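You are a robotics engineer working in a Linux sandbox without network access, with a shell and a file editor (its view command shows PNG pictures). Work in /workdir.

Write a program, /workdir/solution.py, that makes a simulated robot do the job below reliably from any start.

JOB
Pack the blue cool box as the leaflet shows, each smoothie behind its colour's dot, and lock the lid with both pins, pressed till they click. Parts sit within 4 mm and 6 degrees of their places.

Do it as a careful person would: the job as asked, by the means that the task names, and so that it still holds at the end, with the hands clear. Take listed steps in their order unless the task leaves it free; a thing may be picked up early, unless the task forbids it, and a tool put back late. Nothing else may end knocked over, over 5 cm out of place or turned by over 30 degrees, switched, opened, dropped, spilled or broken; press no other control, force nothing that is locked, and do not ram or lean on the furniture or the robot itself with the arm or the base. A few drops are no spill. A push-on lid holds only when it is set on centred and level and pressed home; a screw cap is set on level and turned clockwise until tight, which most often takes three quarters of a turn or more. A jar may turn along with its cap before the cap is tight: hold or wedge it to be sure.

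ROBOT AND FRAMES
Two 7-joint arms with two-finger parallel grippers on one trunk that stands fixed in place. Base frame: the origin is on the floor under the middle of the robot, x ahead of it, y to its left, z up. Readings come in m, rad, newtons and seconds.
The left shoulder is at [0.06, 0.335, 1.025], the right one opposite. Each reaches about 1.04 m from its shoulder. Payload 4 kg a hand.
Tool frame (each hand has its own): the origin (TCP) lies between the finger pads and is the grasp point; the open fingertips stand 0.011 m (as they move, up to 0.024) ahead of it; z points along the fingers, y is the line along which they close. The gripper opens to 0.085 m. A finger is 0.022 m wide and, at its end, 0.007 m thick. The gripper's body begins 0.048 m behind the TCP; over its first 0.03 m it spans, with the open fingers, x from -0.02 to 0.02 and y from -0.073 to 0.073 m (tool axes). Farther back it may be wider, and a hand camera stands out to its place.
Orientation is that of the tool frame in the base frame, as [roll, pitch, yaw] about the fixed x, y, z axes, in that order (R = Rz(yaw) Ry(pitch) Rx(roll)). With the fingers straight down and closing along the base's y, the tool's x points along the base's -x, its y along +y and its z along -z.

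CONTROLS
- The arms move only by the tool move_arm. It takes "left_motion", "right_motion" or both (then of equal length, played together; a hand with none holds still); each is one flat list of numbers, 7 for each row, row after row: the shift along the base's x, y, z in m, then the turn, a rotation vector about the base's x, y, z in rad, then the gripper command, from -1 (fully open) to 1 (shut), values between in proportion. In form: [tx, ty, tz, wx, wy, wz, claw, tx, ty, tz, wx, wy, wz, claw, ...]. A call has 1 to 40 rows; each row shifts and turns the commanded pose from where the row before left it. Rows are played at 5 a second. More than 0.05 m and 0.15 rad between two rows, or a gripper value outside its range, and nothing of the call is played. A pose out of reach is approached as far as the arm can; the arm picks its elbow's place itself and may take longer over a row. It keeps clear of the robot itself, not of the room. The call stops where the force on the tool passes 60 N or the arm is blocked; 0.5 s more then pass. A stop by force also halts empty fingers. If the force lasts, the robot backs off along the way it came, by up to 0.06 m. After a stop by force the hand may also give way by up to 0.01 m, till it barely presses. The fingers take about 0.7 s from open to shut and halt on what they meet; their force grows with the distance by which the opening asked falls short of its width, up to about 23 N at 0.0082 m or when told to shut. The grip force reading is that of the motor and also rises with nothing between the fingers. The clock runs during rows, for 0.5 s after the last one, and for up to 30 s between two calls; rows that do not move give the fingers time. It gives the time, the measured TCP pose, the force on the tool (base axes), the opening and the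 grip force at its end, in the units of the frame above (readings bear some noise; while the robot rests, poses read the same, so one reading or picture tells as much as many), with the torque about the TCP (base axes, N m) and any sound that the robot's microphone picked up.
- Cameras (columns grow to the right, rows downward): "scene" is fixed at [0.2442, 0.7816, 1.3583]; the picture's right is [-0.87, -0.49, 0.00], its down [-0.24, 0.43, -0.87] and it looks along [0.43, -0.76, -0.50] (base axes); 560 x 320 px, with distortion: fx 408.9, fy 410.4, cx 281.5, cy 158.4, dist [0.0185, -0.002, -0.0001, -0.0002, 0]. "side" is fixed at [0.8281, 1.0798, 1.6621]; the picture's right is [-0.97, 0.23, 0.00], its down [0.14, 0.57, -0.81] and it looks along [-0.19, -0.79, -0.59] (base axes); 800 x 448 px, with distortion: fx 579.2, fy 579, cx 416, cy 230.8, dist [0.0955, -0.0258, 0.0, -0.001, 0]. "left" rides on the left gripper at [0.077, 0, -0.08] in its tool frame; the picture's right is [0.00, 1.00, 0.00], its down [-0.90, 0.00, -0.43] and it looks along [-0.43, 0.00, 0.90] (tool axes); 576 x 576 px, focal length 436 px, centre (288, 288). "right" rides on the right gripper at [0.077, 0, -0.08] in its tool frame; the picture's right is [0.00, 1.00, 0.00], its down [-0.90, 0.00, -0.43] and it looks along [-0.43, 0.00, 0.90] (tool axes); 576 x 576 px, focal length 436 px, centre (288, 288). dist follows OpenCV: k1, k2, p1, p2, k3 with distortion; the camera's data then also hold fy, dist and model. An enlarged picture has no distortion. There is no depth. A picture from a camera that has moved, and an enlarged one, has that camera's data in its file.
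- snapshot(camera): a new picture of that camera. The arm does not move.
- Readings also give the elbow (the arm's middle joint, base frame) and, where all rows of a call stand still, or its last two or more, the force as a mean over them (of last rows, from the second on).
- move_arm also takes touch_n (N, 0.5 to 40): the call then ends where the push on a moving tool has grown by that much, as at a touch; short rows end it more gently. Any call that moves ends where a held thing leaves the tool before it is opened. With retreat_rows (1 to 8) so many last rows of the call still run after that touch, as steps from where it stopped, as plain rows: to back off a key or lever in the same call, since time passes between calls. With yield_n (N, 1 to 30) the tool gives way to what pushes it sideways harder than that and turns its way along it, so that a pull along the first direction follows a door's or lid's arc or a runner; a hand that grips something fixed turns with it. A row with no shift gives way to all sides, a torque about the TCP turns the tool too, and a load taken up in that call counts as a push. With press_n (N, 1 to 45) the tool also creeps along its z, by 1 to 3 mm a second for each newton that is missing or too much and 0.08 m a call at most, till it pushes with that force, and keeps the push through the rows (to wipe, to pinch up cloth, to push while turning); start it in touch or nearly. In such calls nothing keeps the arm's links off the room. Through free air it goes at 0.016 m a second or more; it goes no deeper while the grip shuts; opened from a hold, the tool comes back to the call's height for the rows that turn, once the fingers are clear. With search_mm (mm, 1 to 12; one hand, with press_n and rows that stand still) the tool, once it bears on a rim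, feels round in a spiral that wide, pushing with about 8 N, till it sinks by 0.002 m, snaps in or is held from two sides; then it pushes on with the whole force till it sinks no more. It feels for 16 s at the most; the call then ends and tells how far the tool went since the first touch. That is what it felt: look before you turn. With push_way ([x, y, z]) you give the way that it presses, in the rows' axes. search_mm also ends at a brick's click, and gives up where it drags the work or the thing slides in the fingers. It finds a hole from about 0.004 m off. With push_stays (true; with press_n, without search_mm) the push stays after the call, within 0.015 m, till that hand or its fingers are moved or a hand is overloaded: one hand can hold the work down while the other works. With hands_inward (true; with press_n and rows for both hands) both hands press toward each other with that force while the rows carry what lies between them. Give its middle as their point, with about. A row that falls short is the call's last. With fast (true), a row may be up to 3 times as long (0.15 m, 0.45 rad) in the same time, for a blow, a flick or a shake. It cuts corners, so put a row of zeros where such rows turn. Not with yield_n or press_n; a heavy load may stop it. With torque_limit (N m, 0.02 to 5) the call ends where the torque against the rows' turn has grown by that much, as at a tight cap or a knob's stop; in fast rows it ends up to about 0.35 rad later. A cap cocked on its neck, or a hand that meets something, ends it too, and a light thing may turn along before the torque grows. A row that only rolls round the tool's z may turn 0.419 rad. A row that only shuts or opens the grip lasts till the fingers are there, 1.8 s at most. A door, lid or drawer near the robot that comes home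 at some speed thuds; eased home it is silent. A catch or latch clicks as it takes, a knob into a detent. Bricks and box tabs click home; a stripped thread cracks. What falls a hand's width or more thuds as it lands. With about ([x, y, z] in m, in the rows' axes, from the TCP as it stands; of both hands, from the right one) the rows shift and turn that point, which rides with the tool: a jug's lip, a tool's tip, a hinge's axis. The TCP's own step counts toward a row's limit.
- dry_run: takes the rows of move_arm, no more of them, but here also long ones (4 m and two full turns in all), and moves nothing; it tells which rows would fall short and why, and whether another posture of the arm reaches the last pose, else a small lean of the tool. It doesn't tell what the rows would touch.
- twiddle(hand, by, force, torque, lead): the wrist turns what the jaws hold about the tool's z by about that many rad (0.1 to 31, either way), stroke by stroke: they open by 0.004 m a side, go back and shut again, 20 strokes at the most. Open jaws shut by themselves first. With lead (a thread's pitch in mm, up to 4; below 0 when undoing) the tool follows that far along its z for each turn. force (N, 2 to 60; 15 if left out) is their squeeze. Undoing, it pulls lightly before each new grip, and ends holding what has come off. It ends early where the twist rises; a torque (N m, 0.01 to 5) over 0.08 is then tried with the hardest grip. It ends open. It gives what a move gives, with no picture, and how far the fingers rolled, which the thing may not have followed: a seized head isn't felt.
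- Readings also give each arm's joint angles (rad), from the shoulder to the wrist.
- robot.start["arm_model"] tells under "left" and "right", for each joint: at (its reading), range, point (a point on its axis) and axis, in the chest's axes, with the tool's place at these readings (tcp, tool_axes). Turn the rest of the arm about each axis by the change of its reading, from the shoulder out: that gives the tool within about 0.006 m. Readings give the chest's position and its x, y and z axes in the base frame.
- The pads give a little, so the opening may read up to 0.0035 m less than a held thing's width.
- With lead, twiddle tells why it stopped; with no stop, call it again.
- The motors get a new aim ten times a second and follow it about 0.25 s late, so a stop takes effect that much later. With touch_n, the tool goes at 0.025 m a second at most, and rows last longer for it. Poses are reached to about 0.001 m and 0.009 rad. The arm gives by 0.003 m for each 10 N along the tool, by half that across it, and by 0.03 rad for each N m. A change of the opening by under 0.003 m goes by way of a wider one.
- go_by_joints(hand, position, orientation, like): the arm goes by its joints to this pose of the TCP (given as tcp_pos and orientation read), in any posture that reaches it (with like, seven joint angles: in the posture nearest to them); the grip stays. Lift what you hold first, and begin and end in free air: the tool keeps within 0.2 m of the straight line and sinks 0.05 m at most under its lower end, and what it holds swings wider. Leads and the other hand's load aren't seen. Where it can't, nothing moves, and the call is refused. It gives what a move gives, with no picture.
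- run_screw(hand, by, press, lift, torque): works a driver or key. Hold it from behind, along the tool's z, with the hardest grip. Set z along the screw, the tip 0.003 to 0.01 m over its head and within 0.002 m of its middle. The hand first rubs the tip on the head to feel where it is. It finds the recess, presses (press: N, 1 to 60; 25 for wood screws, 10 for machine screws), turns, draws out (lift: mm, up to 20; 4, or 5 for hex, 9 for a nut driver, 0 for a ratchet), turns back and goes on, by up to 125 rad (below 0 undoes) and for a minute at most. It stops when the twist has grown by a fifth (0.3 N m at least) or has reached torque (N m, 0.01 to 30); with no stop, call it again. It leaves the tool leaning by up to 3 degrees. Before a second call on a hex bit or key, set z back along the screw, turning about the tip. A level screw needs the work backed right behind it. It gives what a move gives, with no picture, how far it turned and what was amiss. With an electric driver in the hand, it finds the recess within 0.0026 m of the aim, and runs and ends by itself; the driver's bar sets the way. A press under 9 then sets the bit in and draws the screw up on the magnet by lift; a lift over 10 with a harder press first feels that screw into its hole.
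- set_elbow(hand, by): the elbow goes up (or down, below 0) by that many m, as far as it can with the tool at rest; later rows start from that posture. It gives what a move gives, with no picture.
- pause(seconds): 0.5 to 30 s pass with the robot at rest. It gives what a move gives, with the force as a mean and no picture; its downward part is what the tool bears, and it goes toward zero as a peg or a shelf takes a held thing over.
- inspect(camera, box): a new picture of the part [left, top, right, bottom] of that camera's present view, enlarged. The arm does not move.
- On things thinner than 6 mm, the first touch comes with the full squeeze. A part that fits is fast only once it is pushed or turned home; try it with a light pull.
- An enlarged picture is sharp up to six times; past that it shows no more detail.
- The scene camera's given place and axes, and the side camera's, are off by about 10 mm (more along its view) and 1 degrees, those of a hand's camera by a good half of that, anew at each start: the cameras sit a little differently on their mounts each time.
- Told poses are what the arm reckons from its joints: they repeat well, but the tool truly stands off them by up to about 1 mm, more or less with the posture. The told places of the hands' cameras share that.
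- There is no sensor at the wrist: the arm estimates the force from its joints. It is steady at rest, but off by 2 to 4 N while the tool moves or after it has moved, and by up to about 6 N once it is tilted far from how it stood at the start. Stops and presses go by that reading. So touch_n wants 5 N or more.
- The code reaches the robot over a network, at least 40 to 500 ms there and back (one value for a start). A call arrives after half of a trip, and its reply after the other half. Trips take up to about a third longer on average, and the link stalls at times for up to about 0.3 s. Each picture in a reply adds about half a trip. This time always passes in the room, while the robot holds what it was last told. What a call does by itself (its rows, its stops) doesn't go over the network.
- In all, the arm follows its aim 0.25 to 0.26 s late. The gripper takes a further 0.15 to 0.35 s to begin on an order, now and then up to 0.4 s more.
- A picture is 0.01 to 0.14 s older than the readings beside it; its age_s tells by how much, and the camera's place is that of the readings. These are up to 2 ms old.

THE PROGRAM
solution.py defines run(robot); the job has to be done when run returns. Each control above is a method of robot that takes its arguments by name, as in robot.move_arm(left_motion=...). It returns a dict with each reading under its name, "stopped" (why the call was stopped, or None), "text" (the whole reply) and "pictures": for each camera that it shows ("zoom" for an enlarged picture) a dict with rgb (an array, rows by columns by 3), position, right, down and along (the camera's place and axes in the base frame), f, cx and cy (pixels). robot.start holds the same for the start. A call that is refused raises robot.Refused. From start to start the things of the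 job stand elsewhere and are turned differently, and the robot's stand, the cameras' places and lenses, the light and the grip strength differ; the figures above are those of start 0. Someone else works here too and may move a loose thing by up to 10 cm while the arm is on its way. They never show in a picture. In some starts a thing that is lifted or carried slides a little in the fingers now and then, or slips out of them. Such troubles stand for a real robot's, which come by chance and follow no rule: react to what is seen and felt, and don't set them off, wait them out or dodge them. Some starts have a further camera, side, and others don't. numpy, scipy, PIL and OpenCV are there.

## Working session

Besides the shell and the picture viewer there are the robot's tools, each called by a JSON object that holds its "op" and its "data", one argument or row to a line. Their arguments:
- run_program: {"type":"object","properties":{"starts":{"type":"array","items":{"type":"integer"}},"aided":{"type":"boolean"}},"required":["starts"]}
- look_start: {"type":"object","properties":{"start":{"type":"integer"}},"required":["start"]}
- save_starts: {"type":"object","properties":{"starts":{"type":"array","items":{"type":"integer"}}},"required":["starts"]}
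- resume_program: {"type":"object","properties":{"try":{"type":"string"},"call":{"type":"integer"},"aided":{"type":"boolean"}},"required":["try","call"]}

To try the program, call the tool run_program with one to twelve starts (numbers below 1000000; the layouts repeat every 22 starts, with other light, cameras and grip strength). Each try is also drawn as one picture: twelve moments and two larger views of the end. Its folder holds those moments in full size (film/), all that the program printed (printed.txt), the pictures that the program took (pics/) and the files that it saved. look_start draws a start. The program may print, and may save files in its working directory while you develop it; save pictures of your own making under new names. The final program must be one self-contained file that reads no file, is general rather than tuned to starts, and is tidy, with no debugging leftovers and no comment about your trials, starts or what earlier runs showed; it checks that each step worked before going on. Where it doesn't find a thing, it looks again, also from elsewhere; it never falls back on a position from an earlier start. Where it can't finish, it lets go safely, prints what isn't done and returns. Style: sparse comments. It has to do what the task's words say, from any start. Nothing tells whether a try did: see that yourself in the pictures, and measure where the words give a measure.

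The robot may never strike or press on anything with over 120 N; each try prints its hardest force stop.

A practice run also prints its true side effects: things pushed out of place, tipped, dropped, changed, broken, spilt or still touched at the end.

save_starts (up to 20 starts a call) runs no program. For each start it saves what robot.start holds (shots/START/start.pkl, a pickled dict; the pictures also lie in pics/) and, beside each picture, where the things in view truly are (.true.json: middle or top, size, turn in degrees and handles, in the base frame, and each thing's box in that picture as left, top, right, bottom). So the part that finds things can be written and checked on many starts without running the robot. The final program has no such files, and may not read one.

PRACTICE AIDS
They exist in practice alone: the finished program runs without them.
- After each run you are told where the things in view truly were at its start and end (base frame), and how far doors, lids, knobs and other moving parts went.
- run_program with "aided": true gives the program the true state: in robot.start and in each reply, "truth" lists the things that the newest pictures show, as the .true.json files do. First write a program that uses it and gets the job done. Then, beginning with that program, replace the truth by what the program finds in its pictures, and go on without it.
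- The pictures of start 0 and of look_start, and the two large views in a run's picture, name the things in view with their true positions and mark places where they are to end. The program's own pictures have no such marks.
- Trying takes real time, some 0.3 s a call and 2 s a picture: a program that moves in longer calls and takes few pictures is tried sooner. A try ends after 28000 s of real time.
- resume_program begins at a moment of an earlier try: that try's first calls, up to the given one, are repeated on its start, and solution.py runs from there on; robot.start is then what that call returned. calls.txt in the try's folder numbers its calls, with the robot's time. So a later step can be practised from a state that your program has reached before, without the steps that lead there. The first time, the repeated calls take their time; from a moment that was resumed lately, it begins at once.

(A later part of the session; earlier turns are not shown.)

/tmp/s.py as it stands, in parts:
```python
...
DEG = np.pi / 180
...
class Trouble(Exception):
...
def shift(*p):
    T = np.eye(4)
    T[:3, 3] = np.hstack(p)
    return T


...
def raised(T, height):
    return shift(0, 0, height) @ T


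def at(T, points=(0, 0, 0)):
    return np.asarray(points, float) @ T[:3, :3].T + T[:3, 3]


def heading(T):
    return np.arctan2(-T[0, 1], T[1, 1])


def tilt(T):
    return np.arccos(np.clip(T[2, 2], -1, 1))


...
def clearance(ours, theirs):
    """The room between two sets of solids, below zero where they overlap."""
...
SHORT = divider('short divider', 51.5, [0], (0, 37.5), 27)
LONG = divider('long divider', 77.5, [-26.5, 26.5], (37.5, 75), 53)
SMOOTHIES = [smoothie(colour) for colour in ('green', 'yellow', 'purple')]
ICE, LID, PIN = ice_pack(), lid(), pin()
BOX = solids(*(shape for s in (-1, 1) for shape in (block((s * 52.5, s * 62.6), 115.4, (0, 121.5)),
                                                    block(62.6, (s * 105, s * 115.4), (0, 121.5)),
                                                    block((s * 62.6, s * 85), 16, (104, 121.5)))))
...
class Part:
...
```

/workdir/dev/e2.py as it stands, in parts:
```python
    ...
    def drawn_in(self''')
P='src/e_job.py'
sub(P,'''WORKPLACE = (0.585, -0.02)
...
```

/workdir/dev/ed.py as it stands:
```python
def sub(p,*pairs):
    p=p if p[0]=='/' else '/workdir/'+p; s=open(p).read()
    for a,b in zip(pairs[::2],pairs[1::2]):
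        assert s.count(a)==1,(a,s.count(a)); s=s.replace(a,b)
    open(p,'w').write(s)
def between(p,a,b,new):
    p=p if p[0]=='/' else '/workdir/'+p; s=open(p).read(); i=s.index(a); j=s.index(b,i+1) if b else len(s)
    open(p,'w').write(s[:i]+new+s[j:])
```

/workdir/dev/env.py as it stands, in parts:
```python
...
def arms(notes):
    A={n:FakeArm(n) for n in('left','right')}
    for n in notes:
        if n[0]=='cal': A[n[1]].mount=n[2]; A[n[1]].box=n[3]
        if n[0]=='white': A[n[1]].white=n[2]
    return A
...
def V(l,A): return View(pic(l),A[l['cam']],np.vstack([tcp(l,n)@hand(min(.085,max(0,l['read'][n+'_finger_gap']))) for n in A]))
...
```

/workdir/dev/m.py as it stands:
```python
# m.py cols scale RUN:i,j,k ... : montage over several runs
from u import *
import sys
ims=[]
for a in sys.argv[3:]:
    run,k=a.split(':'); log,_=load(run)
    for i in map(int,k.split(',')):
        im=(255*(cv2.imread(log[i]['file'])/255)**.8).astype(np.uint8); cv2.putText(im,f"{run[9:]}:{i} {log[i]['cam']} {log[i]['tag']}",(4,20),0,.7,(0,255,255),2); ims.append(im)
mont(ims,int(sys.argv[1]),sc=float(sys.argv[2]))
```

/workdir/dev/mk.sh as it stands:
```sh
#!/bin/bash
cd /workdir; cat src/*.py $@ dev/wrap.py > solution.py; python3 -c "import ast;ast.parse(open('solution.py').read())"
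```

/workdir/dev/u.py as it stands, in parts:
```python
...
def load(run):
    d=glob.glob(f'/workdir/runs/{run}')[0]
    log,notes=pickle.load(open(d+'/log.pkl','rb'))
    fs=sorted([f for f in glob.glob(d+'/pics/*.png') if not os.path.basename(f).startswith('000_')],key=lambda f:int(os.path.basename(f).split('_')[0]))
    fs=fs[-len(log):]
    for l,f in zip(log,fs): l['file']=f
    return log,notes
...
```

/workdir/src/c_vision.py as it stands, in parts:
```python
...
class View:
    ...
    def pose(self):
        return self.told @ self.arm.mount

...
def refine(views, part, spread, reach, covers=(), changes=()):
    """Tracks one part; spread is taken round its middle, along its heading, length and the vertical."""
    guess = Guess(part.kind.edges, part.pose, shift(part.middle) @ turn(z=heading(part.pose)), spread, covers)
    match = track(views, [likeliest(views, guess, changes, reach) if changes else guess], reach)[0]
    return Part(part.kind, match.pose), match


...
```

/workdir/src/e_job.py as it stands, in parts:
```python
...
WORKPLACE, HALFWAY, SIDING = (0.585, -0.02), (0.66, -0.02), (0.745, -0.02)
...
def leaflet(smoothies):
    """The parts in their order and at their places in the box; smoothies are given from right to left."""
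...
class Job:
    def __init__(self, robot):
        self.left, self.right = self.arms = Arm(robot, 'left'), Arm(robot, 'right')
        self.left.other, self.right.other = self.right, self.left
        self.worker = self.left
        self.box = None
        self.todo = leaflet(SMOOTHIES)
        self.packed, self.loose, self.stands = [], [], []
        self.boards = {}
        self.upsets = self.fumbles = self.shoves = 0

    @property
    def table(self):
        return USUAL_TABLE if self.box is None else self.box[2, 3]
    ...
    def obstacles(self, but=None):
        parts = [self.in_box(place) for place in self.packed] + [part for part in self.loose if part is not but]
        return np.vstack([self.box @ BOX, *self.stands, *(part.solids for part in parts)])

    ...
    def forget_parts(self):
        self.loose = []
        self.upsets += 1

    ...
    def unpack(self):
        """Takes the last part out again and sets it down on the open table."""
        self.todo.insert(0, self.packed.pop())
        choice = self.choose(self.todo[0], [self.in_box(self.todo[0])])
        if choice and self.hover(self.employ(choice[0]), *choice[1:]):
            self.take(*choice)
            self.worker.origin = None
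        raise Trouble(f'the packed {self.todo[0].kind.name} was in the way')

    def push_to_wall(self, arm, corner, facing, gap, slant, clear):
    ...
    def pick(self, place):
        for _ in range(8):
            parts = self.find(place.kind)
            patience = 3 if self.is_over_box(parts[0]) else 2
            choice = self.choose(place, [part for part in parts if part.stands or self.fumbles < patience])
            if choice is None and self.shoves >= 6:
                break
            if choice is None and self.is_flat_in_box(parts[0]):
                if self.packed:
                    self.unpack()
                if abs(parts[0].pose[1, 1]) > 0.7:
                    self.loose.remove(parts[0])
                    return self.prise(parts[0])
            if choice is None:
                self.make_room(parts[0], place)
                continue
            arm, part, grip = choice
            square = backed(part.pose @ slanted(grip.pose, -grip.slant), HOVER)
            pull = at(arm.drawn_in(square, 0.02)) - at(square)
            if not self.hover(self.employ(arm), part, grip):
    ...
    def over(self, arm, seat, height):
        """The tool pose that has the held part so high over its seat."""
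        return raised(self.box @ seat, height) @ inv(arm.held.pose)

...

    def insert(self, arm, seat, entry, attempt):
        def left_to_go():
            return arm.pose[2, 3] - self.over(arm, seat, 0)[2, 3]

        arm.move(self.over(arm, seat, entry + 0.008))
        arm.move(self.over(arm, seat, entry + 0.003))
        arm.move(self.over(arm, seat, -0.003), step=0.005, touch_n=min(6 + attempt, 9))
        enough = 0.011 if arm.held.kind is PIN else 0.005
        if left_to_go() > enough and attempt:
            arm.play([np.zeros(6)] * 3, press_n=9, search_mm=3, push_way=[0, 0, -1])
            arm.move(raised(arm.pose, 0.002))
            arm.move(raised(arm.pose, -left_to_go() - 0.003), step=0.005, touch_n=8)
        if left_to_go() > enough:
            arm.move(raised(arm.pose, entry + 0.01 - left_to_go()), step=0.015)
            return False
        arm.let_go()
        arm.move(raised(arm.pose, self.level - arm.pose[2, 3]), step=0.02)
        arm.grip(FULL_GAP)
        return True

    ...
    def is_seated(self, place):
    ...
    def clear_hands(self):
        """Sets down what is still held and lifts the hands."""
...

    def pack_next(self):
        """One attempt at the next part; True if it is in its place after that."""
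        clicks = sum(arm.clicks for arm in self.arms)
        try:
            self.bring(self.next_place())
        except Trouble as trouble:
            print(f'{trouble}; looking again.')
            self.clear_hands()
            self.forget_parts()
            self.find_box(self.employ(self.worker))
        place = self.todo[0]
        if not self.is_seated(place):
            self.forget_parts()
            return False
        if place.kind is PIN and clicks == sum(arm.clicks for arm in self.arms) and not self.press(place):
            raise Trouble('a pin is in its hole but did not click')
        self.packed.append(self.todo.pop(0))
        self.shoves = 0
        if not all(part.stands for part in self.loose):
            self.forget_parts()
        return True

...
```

```bash
cd /workdir && grep -a "CAL\|line_up\|insert\|SEATED" runs/028_start60/printed.txt | grep -av " pic\|carry" | cut -c1-200 | tail -28; sed -n '/^def match_edges/,/^def spot_rect/p' src/c_vision.py | head -190
```

```text
CAL right [ -5.7   3.7 -15.3] [-0.8 -2.5  4.9] (array([585.1, -20.3, 740.6]), np.float64(0.12)) [204.  185.5 162.5] [[0.584, -0.02, 0.801]]
 TRACK line_up/measure [19, 20] share 0.89 moved [-0.5 -0.1 -0.9] [ 0.1 -0.2  0.1] short divider [ 0.59  -0.046  0.914] tilt 1.7 yaw -90.4 | err [ 0.8 -0.2  0. ] true tilt 2 yaw 0.0
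 TRACK line_up/measure [19, 20] share 0.89 moved [-0.2  0.2 -0.6] [ 0.   0.  -0.1] box [ 0.585  -0.0201  0.74  ]
   #78 l insert t 147.8 [0.5853, -0.0461, 0.9492] [3.133, -0.007, 0.0] F [0.6, -0.4, 1.8] gap 0.0029  
   #79 l insert t 149.1 [0.585, -0.0473, 0.9423] [3.142, 0.0, 0.007] F [-2.5, 1.7, 0.4] gap 0.0029  
   #80 l insert t 154.8 [0.5852, -0.0461, 0.8314] [-3.141, -0.007, 0.007] F [-0.5, 4.2, 1.6] gap 0.0029 {'touch_n': 6} ["stopped in row 23 (left hand): the force on the tool changed by as much as was 
   #81 l insert t 156.7 [0.5857, -0.0471, 0.8314] [-3.141, -0.005, 0.007] F [-1.5, 2.4, 0.6] gap 0.0108  
   #82 l insert t 159.2 [0.585, -0.0468, 0.9603] [3.14, -0.005, 0.007] F [0.1, 0.6, 1.6] gap 0.0108  
   #83 l insert t 161.5 [0.585, -0.047, 0.9602] [3.14, -0.005, 0.007] F [0.2, 1.4, 0.6] gap 0.0853  
SEATED short divider True
 TRACK line_up/measure [25, 26] share 0.85 moved [ 1.4  0.  -0.9] [ 0.1  0.2 -0. ] short divider [0.592 0.005 0.914] tilt 1.3 yaw 90.3 | err [ 0.8 -0.3  0.2] true tilt 1 yaw -180.0
 TRACK line_up/measure [25, 26] share 0.90 moved [-0.   0.4 -0.1] [0. 0. 0.] box [ 0.585  -0.0197  0.7399]
   #103 l insert t 193.0 [0.5836, 0.0077, 0.9472] [3.14, 0.009, -0.002] F [-1.2, 1.0, 2.3] gap 0.0029  
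   #104 l insert t 194.2 [0.5835, 0.0066, 0.9431] [3.138, 0.009, -0.002] F [0.0, 3.1, 1.9] gap 0.0029  
   #105 l insert t 200.1 [0.5837, 0.0067, 0.8311] [3.138, -0.002, -0.002] F [-0.6, 1.5, 1.4] gap 0.0029 {'touch_n': 6} ["stopped in row 24 (left hand): the force on the tool changed by as much as was 
   #106 l insert t 202.0 [0.5837, 0.0067, 0.8311] [3.138, -0.002, 0.005] F [-2.0, 0.9, 1.1] gap 0.0108  
   #107 l insert t 204.6 [0.5831, 0.0065, 0.9602] [3.137, -0.002, 0.005] F [-0.8, 1.5, 0.2] gap 0.0108  
   #108 l insert t 206.9 [0.5831, 0.0064, 0.9598] [3.138, -0.002, 0.005] F [-0.7, 1.0, -0.1] gap 0.085  
SEATED short divider True
 TRACK line_up/measure [31, 32] share 0.76 moved [-0.6 -0.1  1. ] [ 0.2 -0.4  0.3] long divider [ 0.586 -0.018  0.913] tilt 0.3 yaw 179.5 | err [ 0.6  0.5 -0.7] true tilt 0 yaw -90.0
 TRACK line_up/measure [31, 32] share 0.97 moved [-0.1 -0.2 -0.1] [0.  0.  0.1] box [ 0.5848 -0.0199  0.7398]
   #128 l insert t 240.9 [0.5855, -0.0204, 0.9485] [3.141, -0.004, -1.56] F [-0.8, 1.3, 1.7] gap 0.0029  
   #129 l insert t 242.1 [0.5848, -0.0207, 0.9454] [3.135, -0.009, -1.559] F [-0.4, 0.5, 0.8] gap 0.0029  
   #130 l insert t 248.2 [0.5846, -0.021, 0.8318] [3.138, -0.004, -1.564] F [-0.5, 1.3, 1.9] gap 0.0029 {'touch_n': 6} ["stopped in row 24 (left hand): the force on the tool changed by as much as was 
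   #131 l insert t 249.8 [0.5846, -0.021, 0.8317] [3.138, -0.004, -1.564] F [-0.1, 0.7, 1.4] gap 0.0108  
   #132 l insert t 252.1 [0.5842, -0.0208, 0.9597] [3.138, -0.003, -1.566] F [0.3, 2.4, -0.5] gap 0.0108  
   #133 l insert t 254.2 [0.5845, -0.0206, 0.96] [3.138, -0.003, -1.566] F [0.1, 2.1, 1.1] gap 0.0853  
SEATED long divider True
def match_edges(view, seen, covers, colour, points, ways, reach):
    """Looks across each model edge for the place where the colour ends."""
    local = at(seen, points)
    uv = view.pixels(local)
    shown = view.shows(uv) & (local[:, 2] > 0.02)
    shown &= ~hidden(at(view.pose), at(view.pose, local), np.vstack([view.hands, *covers]))
    points, uv, depth = points[shown], uv[shown], local[shown, 2]
    if not len(points):
        return points, uv, uv, 0
    out = unit(view.pixels(at(seen, points + 1e-4 * ways[shown])) - uv)[:, ::-1] * [-1, 1]
    window = np.maximum(2.0, reach * view.f / depth)[:, None]
    blur = max(1.0, view.f / 1200)
    apart = int(4 * blur)
    half = int(2 * window.max()) + 2 * apart
    steps = np.arange(-half, half + 1) / 2
    line = uv[:, None] + steps[None, :, None] * out[:, None]
    slope = 2 * blur * norm(gaussian_filter1d(sample(view.rgb, line), 1.5 * blur, axis=1, order=1))
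    member = sample(view.mask(colour), line)
    ends = np.roll(member, apart, 1) - np.roll(member, -apart, 1)
    peak = (slope >= np.roll(slope, 1, 1)) & (slope > np.roll(slope, -1, 1)) & (slope > 3)
    usable = peak & (ends > 0.4) & (abs(steps) <= window) & view.shows(line)
    score = usable * ends * np.sqrt(slope) * np.exp(-0.5 * (steps / window) ** 2)
    rows = np.flatnonzero(score.max(1) > 0)
    k = score[rows].argmax(1)
    a, b, c = (slope[rows, k + d] for d in (-1, 0, 1))
    found = uv[rows] + out[rows] * (steps[k] + 0.25 * (a - c) / (a - 2 * b + c))[:, None]
    return points[rows], found, out[rows], len(points)


def fit(terms, spread, reach):
    """Fits small pose changes so that model edges lie on picture edges that are at most reach away.

    A term is (view, edges, covers, seen); seen maps the changes to the model's pose in the camera's
    frame. spread gives each change's likely size, in mm and degrees. Returns the changes and, for
    each term, how many of its edge points agree and how many are in sight.
    """
    spread = np.array(spread) * np.repeat([MM, DEG], 3)
    free = np.flatnonzero(spread)
    x = np.zeros(len(free))

    def changes(x):
        full = np.zeros(spread.size)
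        full[free] = x
        return [shift(v[:3]) @ turn(*v[3:]) for v in full.reshape(spread.shape) * spread]

    def errors(x):
        moved = changes(x)
        return np.concatenate([((view.pixels(at(seen(*moved), points)) - found) * out).sum(1)
                               for (view, _, _, seen), (points, found, out) in zip(terms, matches)])

    for window in np.geomspace(reach, 0.0012, 3 + int(reach / 0.004)):
        matches, shown, scale = [], [], []
        for view, edges, covers, seen in terms:
            T = seen(*changes(x))
            *lists, counts = zip(*(match_edges(view, T, covers, *edge, window) for edge in edges(at(inv(T)))))
            matches.append([np.vstack(values) for values in lists])
            shown.append(sum(counts))
            scale.append(np.maximum(0.6, 0.3 * window * view.f / at(T, matches[-1][0])[:, 2]))
        scale = np.concatenate(scale)
        error = errors(x)
        J = np.column_stack([(errors(x + 0.01 * e) - error) / 0.01 for e in np.eye(len(x))])
        for _ in range(5):
            weighted = J.T / (scale ** 2 + error ** 2) / 4
            x = x - np.linalg.solve(weighted @ J + np.eye(len(x)), weighted @ error + x)
            error = errors(x)
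    owner = np.repeat(range(len(terms)), [len(points) for points, _, _ in matches])
    return changes(x), np.bincount(owner[abs(error) < 2.5 * scale], minlength=len(terms)), np.array(shown)


Guess = namedtuple('Guess', 'edges pose pivot spread covers')
Match = namedtuple('Match', 'pose share points')


def track(views, guesses, reach):
    """Better poses for the guesses, in the first view's terms, and how much of each outline is seen."""
    def seen(v, g):
        back, pivot = inv(views[v].pose), guesses[g].pivot
        local = inv(pivot) @ guesses[g].pose
        return lambda *change: back @ change[v] @ pivot @ change[len(views) + g] @ local

    slack = [0] + [0.5 if view.arm is views[0].arm else 1.5 for view in views[1:]]
    terms = [(view, guess.edges, guess.covers, seen(v, g))
             for g, guess in enumerate(guesses) for v, view in enumerate(views)]
    changes, *counts = fit(terms, [[s, s, s, 0, 0, 0] for s in slack] + [g.spread for g in guesses], reach)
    agree, shown = np.reshape(counts, (2, len(guesses), -1)).sum(2)
    return [Match(g.pivot @ change @ inv(g.pivot) @ g.pose, points / max(most, 15), points)
            for g, change, points, most in zip(guesses, changes[len(views):], agree, shown)]


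def likeliest(views, guess, changes, reach):
    """The guess, or where one of the changes round its pivot leads if that fits clearly better."""
    best, least = guess, track(views, [guess], reach)[0].share + 0.07
    for change in changes if least < 0.92 else ():
        moved = guess._replace(pose=guess.pivot @ change @ inv(guess.pivot) @ guess.pose)
        pose, share, _ = track(views, [moved], reach)[0]
        if share > least:
            best, least = guess._replace(pose=pose), share
    return best


def refine(views, part, spread, reach, covers=(), changes=()):
    """Tracks one part; spread is taken round its middle, along its heading, length and the vertical."""
    guess = Guess(part.kind.edges, part.pose, shift(part.middle) @ turn(z=heading(part.pose)), spread, covers)
    match = track(views, [likeliest(views, guess, changes, reach) if changes else guess], reach)[0]
    return Part(part.kind, match.pose), match


def box_guess(box, play):
    return Guess(box_edges, box, raised(box, RIM), [play, play, 0.5, 0, 0, play / 3], ())


def spot_rectangle(view, colour, half, height):
```

```bash
cd /workdir && python3 - <<'EOF'
import sys; sys.path.insert(0,'dev')
from u import *
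log,notes=load('028_start60')
M={n[1]:n[2].tolist() for n in notes if n[0]=='cal'}; W={n[1]:n[2].tolist() for n in notes if n[0]=='white'}
open('dev/p5.py','w').write(f"MOUNT={M}\nWHITE={W}\n")
open('dev/res3.py','w').write('''
def _do(self):
    self.box=shift(WORKPLACE,.74)
    for a in self.arms: a.mount=np.array(MOUNT[a.name]); a.white=np.array(WHITE[a.name],np.float32)
    for _ in range(2): self.packed.append(self.todo.pop(0))
    arm=self.left; arm.claw=1.0
    g=min((g for g in LONG.grips if g.cost==0),key=lambda g:abs(heading(arm.pose@inv(g.pose))))
    pick=self.pick
    def once(place): arm.held=Part(LONG,inv(g.pose)); self.pick=pick
    self.pick=once
    self.pack_next()
Job.do=_do
_run0=run
def run(robot):
    robot.start=dict(robot.pause(seconds=.5),pictures={n:robot.snapshot(camera=n)['pictures'][n] for n in('left','right')})
    _run0(robot)
''')
EOF
dev/mk.sh dev/p5.py dev/res3.py
```

```text
(no output)
```

{"op": "resume_program", "data": {
  "try": "027_start60",
  "call": 140,
  "aided": true
}}

```text
start 60: the program ran to its end; ended at 416 s after 72 calls; force stops 0; side effects: cb long on the floor; picture: runs/029_start60/film.png
truly, at the start (base frame, m): blue cool box middle [0.786, -0.045, 0.801], turned -87.0 degrees; short divider middle [0.604, 0.329, 0.785], turned -93.0 degrees; short divider middle [0.598, 0.193, 0.785], turned -93.0 degrees; long divider middle [0.556, 0.263, 0.785], turned -93.0 degrees; ice pack middle [0.655, 0.327, 0.799], turned -3.0 degrees; ice pack middle [0.649, 0.191, 0.799], turned -3.0 degrees; green smoothie bottle middle [0.594, -0.245, 0.799], turned -88.0 degrees; green smoothie bottle middle [0.679, -0.243, 0.799], turned -88.0 degrees; yellow smoothie bottle middle [0.597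, -0.33, 0.799], turned -88.0 degrees; yellow smoothie bottle middle [0.682, -0.328, 0.799], turned -88.0 degrees; purple smoothie bottle middle [0.599, -0.415, 0.799], turned -88.0 degrees; purple smoothie bottle middle [0.684, -0.413, 0.799], turned -88.0 degrees; cool box lid middle [0.784, 0.253, 0.772], turned -93.0 degrees; locking pin middle [0.78, -0.268, 0.766], turned -88.0 degrees; locking pin middle [0.782, -0.338, 0.766], turned -88.0 degrees; yellow packing board middle [0.702, 0.256, 0.751], turned -93.0 degrees
truly, at the end (base frame, m): blue cool box middle [0.583, -0.019, 0.801], turned -90.0 degrees; short divider middle [0.582, 0.006, 0.79], turned -180.0 degrees; short divider middle [0.582, -0.046, 0.79], turned 0.0 degrees; long divider middle [0.434, 0.141, 0.001], turned 154.0 degrees; ice pack middle [0.655, 0.327, 0.799], turned -3.0 degrees; ice pack middle [0.649, 0.191, 0.799], turned -3.0 degrees; green smoothie bottle middle [0.594, -0.245, 0.799], turned -88.0 degrees; green smoothie bottle middle [0.679, -0.243, 0.799], turned -88.0 degrees; yellow smoothie bottle middle [0.597, -0.33, 0.799], turned -88.0 degrees; yellow smoothie bottle middle [0.682, -0.328, 0.799], turned -88.0 degrees; purple smoothie bottle middle [0.599, -0.415, 0.799], turned -88.0 degrees; purple smoothie bottle middle [0.684, -0.413, 0.799], turned -88.0 degrees; cool box lid middle [0.784, 0.253, 0.772], turned -93.0 degrees; locking pin middle [0.78, -0.268, 0.766], turned -88.0 degrees; locking pin middle [0.782, -0.338, 0.766], turned -88.0 degrees; yellow packing board middle [0.702, 0.256, 0.751], turned -93.0 degrees
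                                                                                                                                                                                                                                                                                                                                                                                                                                                                                                                                                                                                                                                                                                                                                                                                                                                                                                                                                                                                                                                                                                                                                                                                                                                                                                                                                                                                                                                                                                                                                                                                                                                                                                                                                                                                                                                                                                                                                                                                                                                                                                                                                                                                                                                                                                                                                                                                                                                                                                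                                                                                                end
```

```bash
cd /workdir && grep -av " pic\|carry t" runs/029_start60/printed.txt | sed 's/(left hand): the force on.*//' | cut -c1-290 | head -24; echo ...; grep -a "clear_hands" runs/029_start60/printed.txt | cut -c1-170
```

```text
   #1 r  t 272.7 [0.4177, -0.2579, 1.121] [3.14, 0.52, -2.18] F [1.7, 0.1, 0.2] gap 0.0853 {'seconds': 0.5} 
   #5 l find/survey t 280.6 [0.5711, 0.3532, 1.0248] [2.854, 0.075, 1.829] F [-0.5, 0.5, -0.2] gap 0.0029  
   #8 l find/survey t 285.7 [0.6752, 0.27, 1.057] [-3.141, -0.295, -0.007] F [-1.9, 0.6, 0.0] gap 0.0029  
   #11 l find/survey t 290.8 [0.5712, 0.1879, 1.0265] [-2.857, 0.075, -1.82] F [-0.3, 1.2, -0.3] gap 0.0029  
FIND [2, 3, 4] upright 4.0s
 FOUND lid [0.785 0.252 0.772] tilt 0.0 yaw 177.2 | err [ 1.2 -0.6  0.2] true tilt 0 yaw -93.0
 FOUND ice pack [0.656 0.327 0.798] tilt 0.0 yaw 177.1 | err [ 1.1 -0.2 -0.9] true tilt 0 yaw -3.0
 FOUND ice pack [0.65  0.19  0.798] tilt 0.0 yaw 177.2 | err [ 0.6 -0.6 -1. ] true tilt 0 yaw -3.0
   #14 l find/survey t 303.2 [0.5412, 0.0635, 1.0258] [2.855, 0.07, 1.822] F [-1.7, 1.1, 0.2] gap 0.0029  
   #17 l find/survey t 308.3 [0.6456, -0.0204, 1.0586] [3.14, -0.295, 0.0] F [-1.4, 1.9, 1.8] gap 0.0029  
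   #20 l find/survey t 313.5 [0.5413, -0.1034, 1.0266] [-2.852, 0.08, -1.817] F [-0.3, 2.5, -0.7] gap 0.0029  
FIND [5, 6, 7] upright 0.8s
   #23 l find/survey t 322.7 [0.7224, 0.1831, 1.0266] [2.855, 0.068, 1.822] F [-1.1, 0.7, 0.1] gap 0.0029  
   #25 l find/survey t 324.8 [0.7223, 0.1831, 1.0269] [2.856, 0.068, 1.82] F [-1.0, -0.8, 0.2] gap 0.0029 {'hand': 'left', 'by': 0.018407431762142094} 
   #27 l find/survey t 329.5 [0.7586, 0.1228, 1.0577] [3.14, -0.298, 0.009] F [-1.1, 1.1, 0.9] gap 0.0029  
   #30 l find/survey t 334.6 [0.7228, 0.0174, 1.0251] [-2.86, 0.08, -1.825] F [-1.6, 1.6, -0.1] gap 0.0029  
FIND [8, 9, 10] upright 0.4s
   #33 l find/survey t 343.4 [0.6227, 0.6036, 1.0247] [2.861, 0.073, 1.822] F [-1.4, -0.1, 0.6] gap 0.0029  
   #35 l find/survey t 345.6 [0.6227, 0.6037, 1.0255] [2.859, 0.073, 1.82] F [-1.4, -0.1, 2.2] gap 0.0029 {'hand': 'left', 'by': 0.019773259627756577} 
   #37 l find/survey t 350.1 [0.7252, 0.5197, 1.0578] [3.142, -0.295, 0.0] F [-2.6, 0.3, -0.6] gap 0.0029  
   #40 l find/survey t 355.2 [0.6213, 0.4376, 1.025] [-2.857, 0.068, -1.819] F [-1.7, 3.2, 0.4] gap 0.0029  
FIND [11, 12, 13] upright 1.6s
   #43 l find/survey/post t 365.7 [0.42, 0.2149, 1.124] [-3.138, 0.529, 2.176] F [-1.1, 1.7, -0.6] gap 0.0029  
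   #45 r find/survey t 368.6 [0.5698, -0.4046, 1.0245] [-2.859, 0.077, -1.824] F [0.9, 1.1, 1.0] gap 0.0853  
...
   #63 l clear_hands t 403.8 [0.4202, 0.2149, 1.1238] [-3.138, 0.529, 2.184] F [-0.7, 0.1, -3.2] gap 0.0853  ['heard: thud, thud']
   #64 r clear_hands t 405.1 [0.7419, -0.2145, 1.0266] [2.852, 0.077, 1.822] F [0.3, -0.1, 0.3] gap 0.0853  
```

```bash
cd /workdir && sed -i 's/    self.pick=once/    self.pick=once; self.next_place=lambda:self.todo[0]/' dev/res3.py && dev/mk.sh dev/p5.py dev/res3.py
```

```text
(no output)
```

{"op": "resume_program", "data": {
  "try": "027_start60",
  "call": 140,
  "aided": true
}}

```text
start 60: the program ran to its end; ended at 470 s after 82 calls; force stops 0; side effects: none; picture: runs/030_start60/film.png
truly, at the start (base frame, m): blue cool box middle [0.786, -0.045, 0.801], turned -87.0 degrees; short divider middle [0.604, 0.329, 0.785], turned -93.0 degrees; short divider middle [0.598, 0.193, 0.785], turned -93.0 degrees; long divider middle [0.556, 0.263, 0.785], turned -93.0 degrees; ice pack middle [0.655, 0.327, 0.799], turned -3.0 degrees; ice pack middle [0.649, 0.191, 0.799], turned -3.0 degrees; green smoothie bottle middle [0.594, -0.245, 0.799], turned -88.0 degrees; green smoothie bottle middle [0.679, -0.243, 0.799], turned -88.0 degrees; yellow smoothie bottle middle [0.597, -0.33, 0.799], turned -88.0 degrees; yellow smoothie bottle middle [0.682, -0.328, 0.799], turned -88.0 degrees; purple smoothie bottle middle [0.599, -0.415, 0.799], turned -88.0 degrees; purple smoothie bottle middle [0.684, -0.413, 0.799], turned -88.0 degrees; cool box lid middle [0.784, 0.253, 0.772], turned -93.0 degrees; locking pin middle [0.78, -0.268, 0.766], turned -88.0 degrees; locking pin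 middle [0.782, -0.338, 0.766], turned -88.0 degrees; yellow packing board middle [0.702, 0.256, 0.751], turned -93.0 degrees
truly, at the end (base frame, m): blue cool box middle [0.576, -0.012, 0.801], turned -90.0 degrees; short divider middle [0.575, 0.014, 0.79], turned 180.0 degrees; short divider middle [0.575, -0.038, 0.79], turned 0.0 degrees; long divider middle [0.576, -0.011, 0.79], turned -90.0 degrees; ice pack middle [0.655, 0.327, 0.799], turned -3.0 degrees; ice pack middle [0.649, 0.191, 0.799], turned -3.0 degrees; green smoothie bottle middle [0.594, -0.245, 0.799], turned -88.0 degrees; green smoothie bottle middle [0.679, -0.243, 0.799], turned -88.0 degrees; yellow smoothie bottle middle [0.597, -0.33, 0.799], turned -88.0 degrees; yellow smoothie bottle middle [0.682, -0.328, 0.799], turned -88.0 degrees; purple smoothie bottle middle [0.599, -0.415, 0.799], turned -88.0 degrees; purple smoothie bottle middle [0.684, -0.413, 0.799], turned -88.0 degrees; cool box lid middle [0.784, 0.253, 0.772], turned -93.0 degrees; locking pin middle [0.78, -0.268, 0.766], turned -88.0 degrees; locking pin middle [0.782, -0.338, 0.766], turned -88.0 degrees; yellow packing board middle [0.702, 0.256, 0.751], turned -93.0 degrees
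                                                                                                                                                                                                                                                                                                                                                                                                                                                                                                                                                                                                                                                                                                                                                                                                                                                                                                                                                                                                                                                                                                                                                                                                                                                                                                                                                                                                                                                                                                                                                                                                                                                                                                                                                                                                                                                                                                                                                                                                                                                                                                                                                                                                                                                                                                                                                                                                                                                                                                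                                                                                                end
```

```bash
cd /workdir && grep -av " pic\|carry t" runs/030_start60/printed.txt | sed 's/(left hand): the force on.*//' | cut -c1-330 | head -21; echo ...; grep -a "TRACK line_up.*long" runs/030_start60/printed.txt | cut -c24-200 | tail -6
```

```text
   #1 r  t 272.7 [0.4177, -0.2579, 1.121] [3.14, 0.52, -2.18] F [1.7, 0.1, 0.2] gap 0.0853 {'seconds': 0.5} 
JUMP [-16.    0.4  -3. ] [ 0.2 -0.   0.3]
 TRACK line_up/measure [2, 3] share 0.85 moved [ 0.7 -0.   0.4] [ 0.1 -0.1  0.1] long divider [ 0.585 -0.004  0.916] tilt 0.2 yaw 0.0 | err [ 0.7 -0.2 -0.2] true tilt 0 yaw -90.0
 TRACK line_up/measure [2, 3] share 0.95 moved [-1.5  0.5 -0.1] [ 0.  0. -0.] box [ 0.5835 -0.0195  0.7399]
 TRACK line_up/measure [4, 5] share 0.81 moved [-0.2 -0.4  0. ] [ 0.   0.  -0.1] long divider [ 0.584 -0.019  0.913] tilt 0.2 yaw 0.0 | err [ 0.7  0.5 -0.1] true tilt 0 yaw -90.0
 TRACK line_up/measure [4, 5] share 0.96 moved [-0.2  0.2 -0. ] [ 0.  0. -0.] box [ 0.5833 -0.0192  0.7399]
   #12 l insert t 286.8 [0.5838, -0.0349, 0.9465] [3.131, -0.007, -1.566] F [-1.5, 0.2, -0.2] gap 0.0029  
   #13 l insert t 287.8 [0.5831, -0.0343, 0.9415] [3.138, 0.0, -1.574] F [0.6, 0.6, -0.9] gap 0.0029  
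   #14 l insert t 292.8 [0.5833, -0.0347, 0.8517] [3.14, -0.005, -1.567] F [-2.7, 2.3, 1.5] gap 0.0029 {'touch_n': 7} ["stopped in row 21 
   #15 l insert t 310.3 [0.5821, -0.0335, 0.8514] [-3.129, -0.016, -1.559] F [5.1, -0.2, 7.0] gap 0.0032 {'press_n': 9, 'search_mm': 3, 'push_way': [0, 0, -1]} ['the left tool went since the first touch: [-0.0013, 0.0013, -0.0002]']
   #16 l insert t 311.4 [0.582, -0.0335, 0.8515] [-3.134, -0.016, -1.564] F [6.4, -2.3, 4.5] gap 0.0032  
   #17 l insert t 312.8 [0.5821, -0.0336, 0.8516] [-3.132, -0.017, -1.566] F [-0.3, -0.2, 2.4] gap 0.0029 {'touch_n': 8} ["stopped in row 3 
   #18 l insert t 315.1 [0.5817, -0.0333, 0.9476] [-3.133, -0.016, -1.564] F [-1.5, 1.3, 0.6] gap 0.0029  
 TRACK line_up/measure [6, 7] share 0.80 moved [-0.   0.2  1. ] [-0.  -0.2  0. ] long divider [ 0.584 -0.019  0.913] tilt 0.2 yaw 0.1 | err [ 0.7 -0.3 -0.2] true tilt 0 yaw -90.0
 TRACK line_up/measure [6, 7] share 0.95 moved [ 0.1 -0.1  0. ] [0. 0. 0.] box [ 0.5834 -0.0193  0.7399]
   #23 l insert t 321.9 [0.5834, -0.0342, 0.9471] [-3.141, -0.011, -1.574] F [-0.5, 1.2, -0.1] gap 0.0029  
   #24 l insert t 323.1 [0.5835, -0.0351, 0.9424] [3.135, -0.003, -1.564] F [-1.1, 0.9, 0.0] gap 0.0029  
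   #25 l insert t 328.3 [0.5841, -0.0351, 0.8517] [3.135, -0.003, -1.564] F [-1.9, 1.2, 3.1] gap 0.0029 {'touch_n': 8} ["stopped in row 21 
   #26 l insert t 337.1 [0.5808, -0.0333, 0.8516] [-3.129, -0.016, -1.571] F [-3.4, 1.2, 2.1] gap 0.0029 {'press_n': 9, 'search_mm': 3, 'push_way': [0, 0, -1]} ['the left tool went since the first touch: [-0.0033, 0.0016, 0.0001]', 'stopped in row 3 (left hand): it sank and bears again, or is held from two sides; the commanded p
   #27 l insert t 338.2 [0.5807, -0.0335, 0.8536] [-3.129, -0.018, -1.571] F [-0.8, 1.4, 0.6] gap 0.0029  
   #28 l insert t 339.9 [0.5808, -0.0333, 0.8518] [-3.129, -0.016, -1.571] F [0.9, 1.1, 1.3] gap 0.0029 {'touch_n': 8} ["stopped in row 3 
...
[4, 5] share 0.81 moved [-0.2 -0.4  0. ] [ 0.   0.  -0.1] long divider [ 0.584 -0.019  0.913] tilt 0.2 yaw 0.0 | err [ 0.7  0.5 -0.1] true tilt 0 yaw -90.0
[6, 7] share 0.80 moved [-0.   0.2  1. ] [-0.  -0.2  0. ] long divider [ 0.584 -0.019  0.913] tilt 0.2 yaw 0.1 | err [ 0.7 -0.3 -0.2] true tilt 0 yaw -90.0
[8, 9] share 0.82 moved [ 0.1  0.  -1.3] [ 0.  -0.1  0.1] long divider [ 0.584 -0.02   0.913] tilt 0.2 yaw 0.1 | err [0.7 0.3 0.2] true tilt 0 yaw -90.0
[10, 11] share 0.83 moved [0.4 0.2 0.5] [ 0.  0. -0.] long divider [ 0.581 -0.018  0.912] tilt 0.0 yaw -0.5 | err [ 0.9  0.5 -0.8] true tilt 0 yaw -90.0
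[12, 13] share 0.82 moved [-0.2 -0.4 -0.1] [0.  0.1 0. ] long divider [ 0.578 -0.016  0.913] tilt 0.2 yaw -0.1 | err [ 0.9  0.4 -0.6] true tilt 1 yaw -90.0
[14, 15] share 0.61 moved [-0.2  0.4 -0.3] [-0.   1.1 -0.1] long divider [ 0.577 -0.016  0.912] tilt 1.2 yaw -0.4 | err [0.7 0.3 0.5] true tilt 1 yaw -90.0
```

```bash
cd /workdir && python3 - <<'EOF'
import sys; sys.path.insert(0,'dev')
from ed import *
sub('src/e_job.py','''    def insert(self, arm, seat, entry, attempt):
        def left_to_go():
            return arm.pose[2, 3] - self.over(arm, seat, 0)[2, 3]
''','''    def insert(self, arm, seat, entry, attempt):
        def left_to_go():
            return arm.pose[2, 3] - self.over(arm, seat, 0)[2, 3]

        def is_in():
            """Where the hand itself can go no deeper, the part slides the last bit in its guides."""
            is_hindered = clearance(raised(arm.solids, -0.003), self.obstacles()) < 0.001
            return left_to_go() < (0.011 if arm.held.kind is PIN else 0.03 if is_hindered else 0.005)
''','''        enough = 0.011 if arm.held.kind is PIN else 0.005
        if left_to_go() > enough and attempt:''','''        if attempt and not is_in():''','''        if left_to_go() > enough:
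''','''        if not is_in():
''','''            self.worker.origin = None
        raise Trouble(f'the packed {self.todo[0].kind.name} was in the way')
''','''            self.worker.origin = None
            self.clear_hands()
''','''                    self.unpack()
''','''                    self.unpack()
                    raise Trouble('the packed divider was in the way')
''','''    def pack_next(self):''','''    def check_grid(self):
        """Takes the long divider out again if a short one is no longer in its place."""
        lost = [place for place in self.packed[:2] if not self.is_seated(place)]
        if lost:
            self.packed = [place for place in self.packed if place not in lost]
            with suppress(Trouble):
                self.unpack()
            self.todo[:0] = lost
            self.forget_parts()

    def pack_next(self):''','''        self.shoves = 0
        if not all(''','''        self.shoves = 0
        if place.kind is LONG:
            self.check_grid()
        if not all(''')
EOF
cat > dev/t33.py <<'EOF'
from env import *
for d in sorted(glob.glob('/workdir/runs/0[123]*/log.pkl')):
    run=d.split('/')[-2]
    if run<'014': continue
    try: log,notes=load(run)
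    except Exception: continue
    A=arms(notes); out=[]; box=None
    for n in notes:
        if n[0]=='track':
            for g,m in zip(n[3],n[5]):
                if g[0]=='box': box=m[0]
            if n[1].startswith('is_seated') and n[3][0][0]=='long divider' and n[5][0][1]>.24 and len(n[2])==3 and any(k[0]=='cal' for k in notes):
                views=[V(log[i],A) for i in n[2]]; pl=leaflet(SMOOTHIES)[:3]
                obs=np.vstack([box@BOX,*(box@p.solids for p in pl)])
                for p in pl[:2]:
                    part=Part(SHORT,box@p.pose)
                    for o in (obs,np.vstack([box@BOX,*(box@q.solids for q in pl if q is not p)])):
                        seen,m=refine(views,part,[3,3,5,1,1,1],.008,[o])
                        out.append(f'{m.share:.2f}/{m.points} {np.round(1000*(at(inv(part.pose),seen.middle)-SHORT.middle))} {tilt(seen.pose)/DEG:.0f} |')
                print(run,f'{n[5][0][1]:.2f}',*out,flush=True); break
EOF
cd dev; OMP_NUM_THREADS=1 timeout 550 python3 t33.py 2>&1 | tail -40
```

```text
014_start22 0.53 0.47/69 [0. 0. 1.] 0 | 0.40/86 [-0.  4.  1.] 0 | 0.60/71 [-0. -3.  1.] 0 | 0.45/94 [-0.  4.  1.] 1 |
014_start23 0.49 0.35/63 [ 0. -0.  0.] 0 | 0.43/89 [0. 3. 1.] 0 | 0.46/71 [-0. -2.  1.] 0 | 0.38/96 [ 1. -1. -0.] 1 |
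014_start24 0.50 0.42/69 [ 0. -0.  0.] 0 | 0.34/87 [ 1.  0. -0.] 1 | 0.60/71 [-1. -4.  0.] 0 | 0.42/86 [-1.  3.  0.] 0 |
014_start25 0.51 0.59/72 [-1.  3.  1.] 0 | 0.44/91 [-0.  3.  1.] 0 | 0.66/86 [-0. -2.  0.] 0 | 0.42/104 [-0. -0. -0.] 0 |
014_start26 0.54 0.63/80 [-0.  3.  0.] 0 | 0.47/98 [-0.  3.  1.] 0 | 0.66/83 [-1. -3.  0.] 0 | 0.45/100 [-1. -1. -0.] 1 |
014_start27 0.53 0.00/0 [ 0.  0. -0.] 0 | 0.00/0 [ 0.  0. -0.] 0 | 0.52/58 [ 0.  2. -0.] 0 | 0.50/106 [ 1.  4. -0.] 0 |
015_start28 0.47 0.39/62 [ 1. -0. -0.] 1 | 0.50/105 [-0.  4.  0.] 0 | 0.69/87 [-1. -2.  0.] 0 | 0.50/103 [-1.  4.  0.] 0 |
015_start29 0.54 0.52/62 [ 0. -3.  1.] 0 | 0.32/83 [1. 1. 0.] 0 | 0.56/66 [-1. -3.  1.] 0 | 0.42/87 [-1.  4.  1.] 0 |
015_start30 0.50 0.33/42 [ 0. -0.  1.] 0 | 0.33/82 [ 0.  1. -0.] 0 | 0.61/66 [-1. -4. -0.] 0 | 0.46/93 [-1.  3. -0.] 0 |
015_start31 0.48 0.57/69 [-1.  2.  1.] 0 | 0.52/108 [-0.  4.  1.] 0 | 0.62/78 [-1. -2.  1.] 0 | 0.48/99 [-1.  4.  1.] 0 |
015_start32 0.45 0.43/66 [0. 0. 0.] 0 | 0.43/87 [0. 3. 0.] 0 | 0.60/80 [-0. -2.  0.] 0 | 0.40/101 [-0.  0. -0.] 0 |
015_start33 0.50 0.58/86 [0. 4. 0.] 0 | 0.50/103 [0. 4. 0.] 0 | 0.63/80 [-0. -4.  0.] 0 | 0.49/101 [-0.  3.  0.] 0 |
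015_start34 0.51 0.53/66 [-0.  1.  0.] 0 | 0.35/88 [ 0.  1. -0.] 1 | 0.50/50 [-1. -3.  1.] 0 | 0.44/88 [-1.  4. -0.] 0 |
015_start35 0.58 0.34/65 [1. 0. 1.] 0 | 0.36/91 [1. 0. 1.] 0 | 0.49/63 [-0. -2.  1.] 0 | 0.33/86 [-0.  0.  1.] 0 |
015_start36 0.48 0.38/64 [ 0. -0.  0.] 0 | 0.42/86 [0. 3. 1.] 0 | 0.62/78 [-1. -4.  1.] 0 | 0.47/97 [-1.  3.  1.] 0 |
015_start37 0.57 0.47/69 [-0.  1.  0.] 0 | 0.44/90 [0. 4. 0.] 0 | 0.66/76 [-1. -3.  0.] 0 | 0.47/97 [-1.  3.  0.] 0 |
015_start38 0.53 0.51/66 [-0.  3.  1.] 1 | 0.34/87 [ 0.  1. -0.] 1 | 0.54/72 [-1. -4.  0.] 0 | 0.46/96 [-1.  4.  0.] 0 |
015_start39 0.46 0.53/63 [0. 3. 1.] 1 | 0.44/90 [-0.  4.  1.] 0 | 0.56/71 [-1. -5.  1.] 0 | 0.42/86 [-1.  4.  1.] 1 |
016_start0 0.48 0.45/71 [ 0.  0. -0.] 0 | 0.36/90 [ 1.  0. -1.] 1 | 0.53/70 [-0. -2.  0.] 0 | 0.44/106 [ 0. -1. -1.] 1 |
016_start10 0.53 0.31/43 [ 1. -0. -0.] 0 | 0.40/78 [ 1.  3. -0.] 0 | 0.48/54 [0. 3. 0.] 0 | 0.44/95 [0. 3. 0.] 0 |
016_start11 0.47 0.43/67 [-1.  0.  0.] 0 | 0.44/90 [-0.  4.  0.] 0 | 0.01/1 [-0. -2.  3.] 0 | 0.01/1 [-0. -2.  3.] 0 |
016_start4 0.47 0.64/79 [-1.  3.  1.] 0 | 0.48/104 [-1.  4.  1.] 0 | 0.58/83 [-1. -4.  1.] 0 | 0.47/97 [-1.  3.  1.] 0 |
017_start1 0.58 0.60/74 [0. 3. 0.] 0 | 0.43/88 [-0.  3.  0.] 0 | 0.48/83 [-0.  0.  0.] 0 | 0.44/90 [-0.  3.  0.] 0 |
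017_start11 0.43 0.60/77 [-0.  3.  1.] 0 | 0.50/103 [-1.  3.  0.] 0 | 0.62/76 [-1. -4.  0.] 0 | 0.49/99 [-1.  3.  0.] 0 |
017_start16 0.50 0.45/66 [0. 0. 0.] 0 | 0.36/91 [1. 0. 0.] 1 | 0.51/67 [-0. -4.  0.] 0 | 0.42/87 [-0.  3.  1.] 0 |
017_start18 0.51 0.44/75 [-0.  0.  0.] 0 | 0.50/109 [-0.  4.  0.] 0 | 0.45/78 [0. 1. 0.] 0 | 0.52/108 [0. 4. 0.] 0 |
017_start3 0.49 0.48/61 [-0. -2.  1.] 0 | 0.46/97 [0. 4. 1.] 0 | 0.49/58 [-0. -3.  1.] 0 | 0.37/94 [0. 0. 1.] 0 |
017_start4 0.36 0.58/75 [-0. -2.  1.] 1 | 0.43/93 [-0.  3.  1.] 0 | 0.05/8 [ 5.  0. -1.] 0 | 0.05/13 [ 5. -1. -0.] 0 |
017_start7 0.52 0.39/64 [-0. -0.  1.] 0 | 0.40/85 [-0.  4.  1.] 0 | 0.46/66 [-0. -2.  1.] 0 | 0.43/88 [-0.  4.  1.] 1 |
018_start18 0.49 0.33/51 [ 1.  0. -0.] 0 | 0.42/85 [1. 3. 0.] 0 | 0.53/67 [0. 2. 0.] 0 | 0.35/89 [ 1. -0. -0.] 0 |
018_start3 0.45 0.54/65 [0. 3. 1.] 0 | 0.35/88 [1. 0. 0.] 1 | 0.50/61 [-0. -4.  1.] 0 | 0.39/97 [ 0. -0.  0.] 0 |
020_start46 0.55 0.42/72 [ 0. -0.  1.] 0 | 0.54/112 [-0.  4.  1.] 0 | 0.71/85 [-1. -3.  0.] 0 | 0.50/102 [-1.  3.  1.] 0 |
020_start52 0.59 0.45/65 [1. 1. 1.] 0 | 0.41/84 [1. 1. 1.] 0 | 0.52/64 [-0. -2.  1.] 0 | 0.45/93 [0. 4. 1.] 0 |
020_start53 0.53 0.55/66 [-0.  3.  1.] 0 | 0.42/87 [-0.  4.  1.] 0 | 0.56/72 [-1. -4.  1.] 0 | 0.43/87 [-1.  1.  1.] 0 |
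020_start54 0.54 0.56/80 [ 0. -1.  0.] 1 | 0.39/99 [2. 0. 1.] 2 | 0.65/89 [-0. -4.  1.] 0 | 0.47/97 [-0.  3.  1.] 0 |
020_start55 0.50 0.62/66 [-0.  4.  1.] 0 | 0.46/98 [-0.  4.  0.] 0 | 0.74/72 [-0. -3.  0.] 0 | 0.52/106 [-0.  3.  0.] 0 |
020_start56 0.53 0.47/56 [-0. -4. -0.] 0 | 0.43/106 [ 1.  0. -1.] 2 | 0.64/62 [-1. -3. -0.] 0 | 0.50/100 [-1.  3. -0.] 1 |
020_start57 0.46 0.51/61 [0. 3. 1.] 1 | 0.42/88 [-0.  4.  1.] 0 | 0.59/80 [-1. -4.  1.] 0 | 0.51/105 [-1.  3.  1.] 0 |
020_start58 0.39 0.40/64 [-0. -0.  0.] 0 | 0.43/89 [-0.  3.  0.] 0 | 0.61/77 [-1. -4.  0.] 0 | 0.46/94 [-1.  3.  0.] 0 |
028_start60 0.52 0.56/78 [-0.  3.  0.] 0 | 0.36/86 [ 0.  1. -0.] 0 | 0.57/72 [-1. -4.  0.] 0 | 0.43/88 [-1.  3.  0.] 0 |
```

```bash
cd /workdir/dev && python3 - <<'EOF'
from env import *
args=[]
for run in ('014_start27','016_start11','017_start4'):
    log,notes=load(run)
    for n in notes:
        if n[0]=='track' and n[1].startswith('is_seated') and n[3][0][0]=='long divider' and n[5][0][1]>.24:
            print(run,n[2],[(t['name'][:5],t['centre'],t['tilt']) for t in (log[n[2][0]]['truth'] or []) if 'divider' in t['name'] or t['name']=='blue cool box']); args.append(f'{run}:{n[2][0]}'); break
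os.system('python3 m.py 3 0.7 '+' '.join(args))
EOF
```

```text
014_start27 [77, 78, 79] [('blue ', [0.588, -0.019, 0.801], 0), ('short', [0.588, 0.008, 0.791], 180), ('short', [0.588, 0.008, 0.79], 0), ('long ', [0.233, -0.002, 0.049], 94)]
016_start11 [169, 170, 171] [('blue ', [0.587, -0.018, 0.801], 0), ('short', [0.56, 0.002, 0.799], 90), ('short', [0.587, -0.045, 0.79], 0), ('long ', [0.587, -0.019, 0.79], 0)]
017_start4 [55, 56, 57] [('blue ', [0.584, -0.018, 0.801], 0), ('short', [0.582, 0.018, 0.754], 90), ('short', [0.585, -0.044, 0.79], 0), ('long ', [0.584, -0.018, 0.793], 0)]
```

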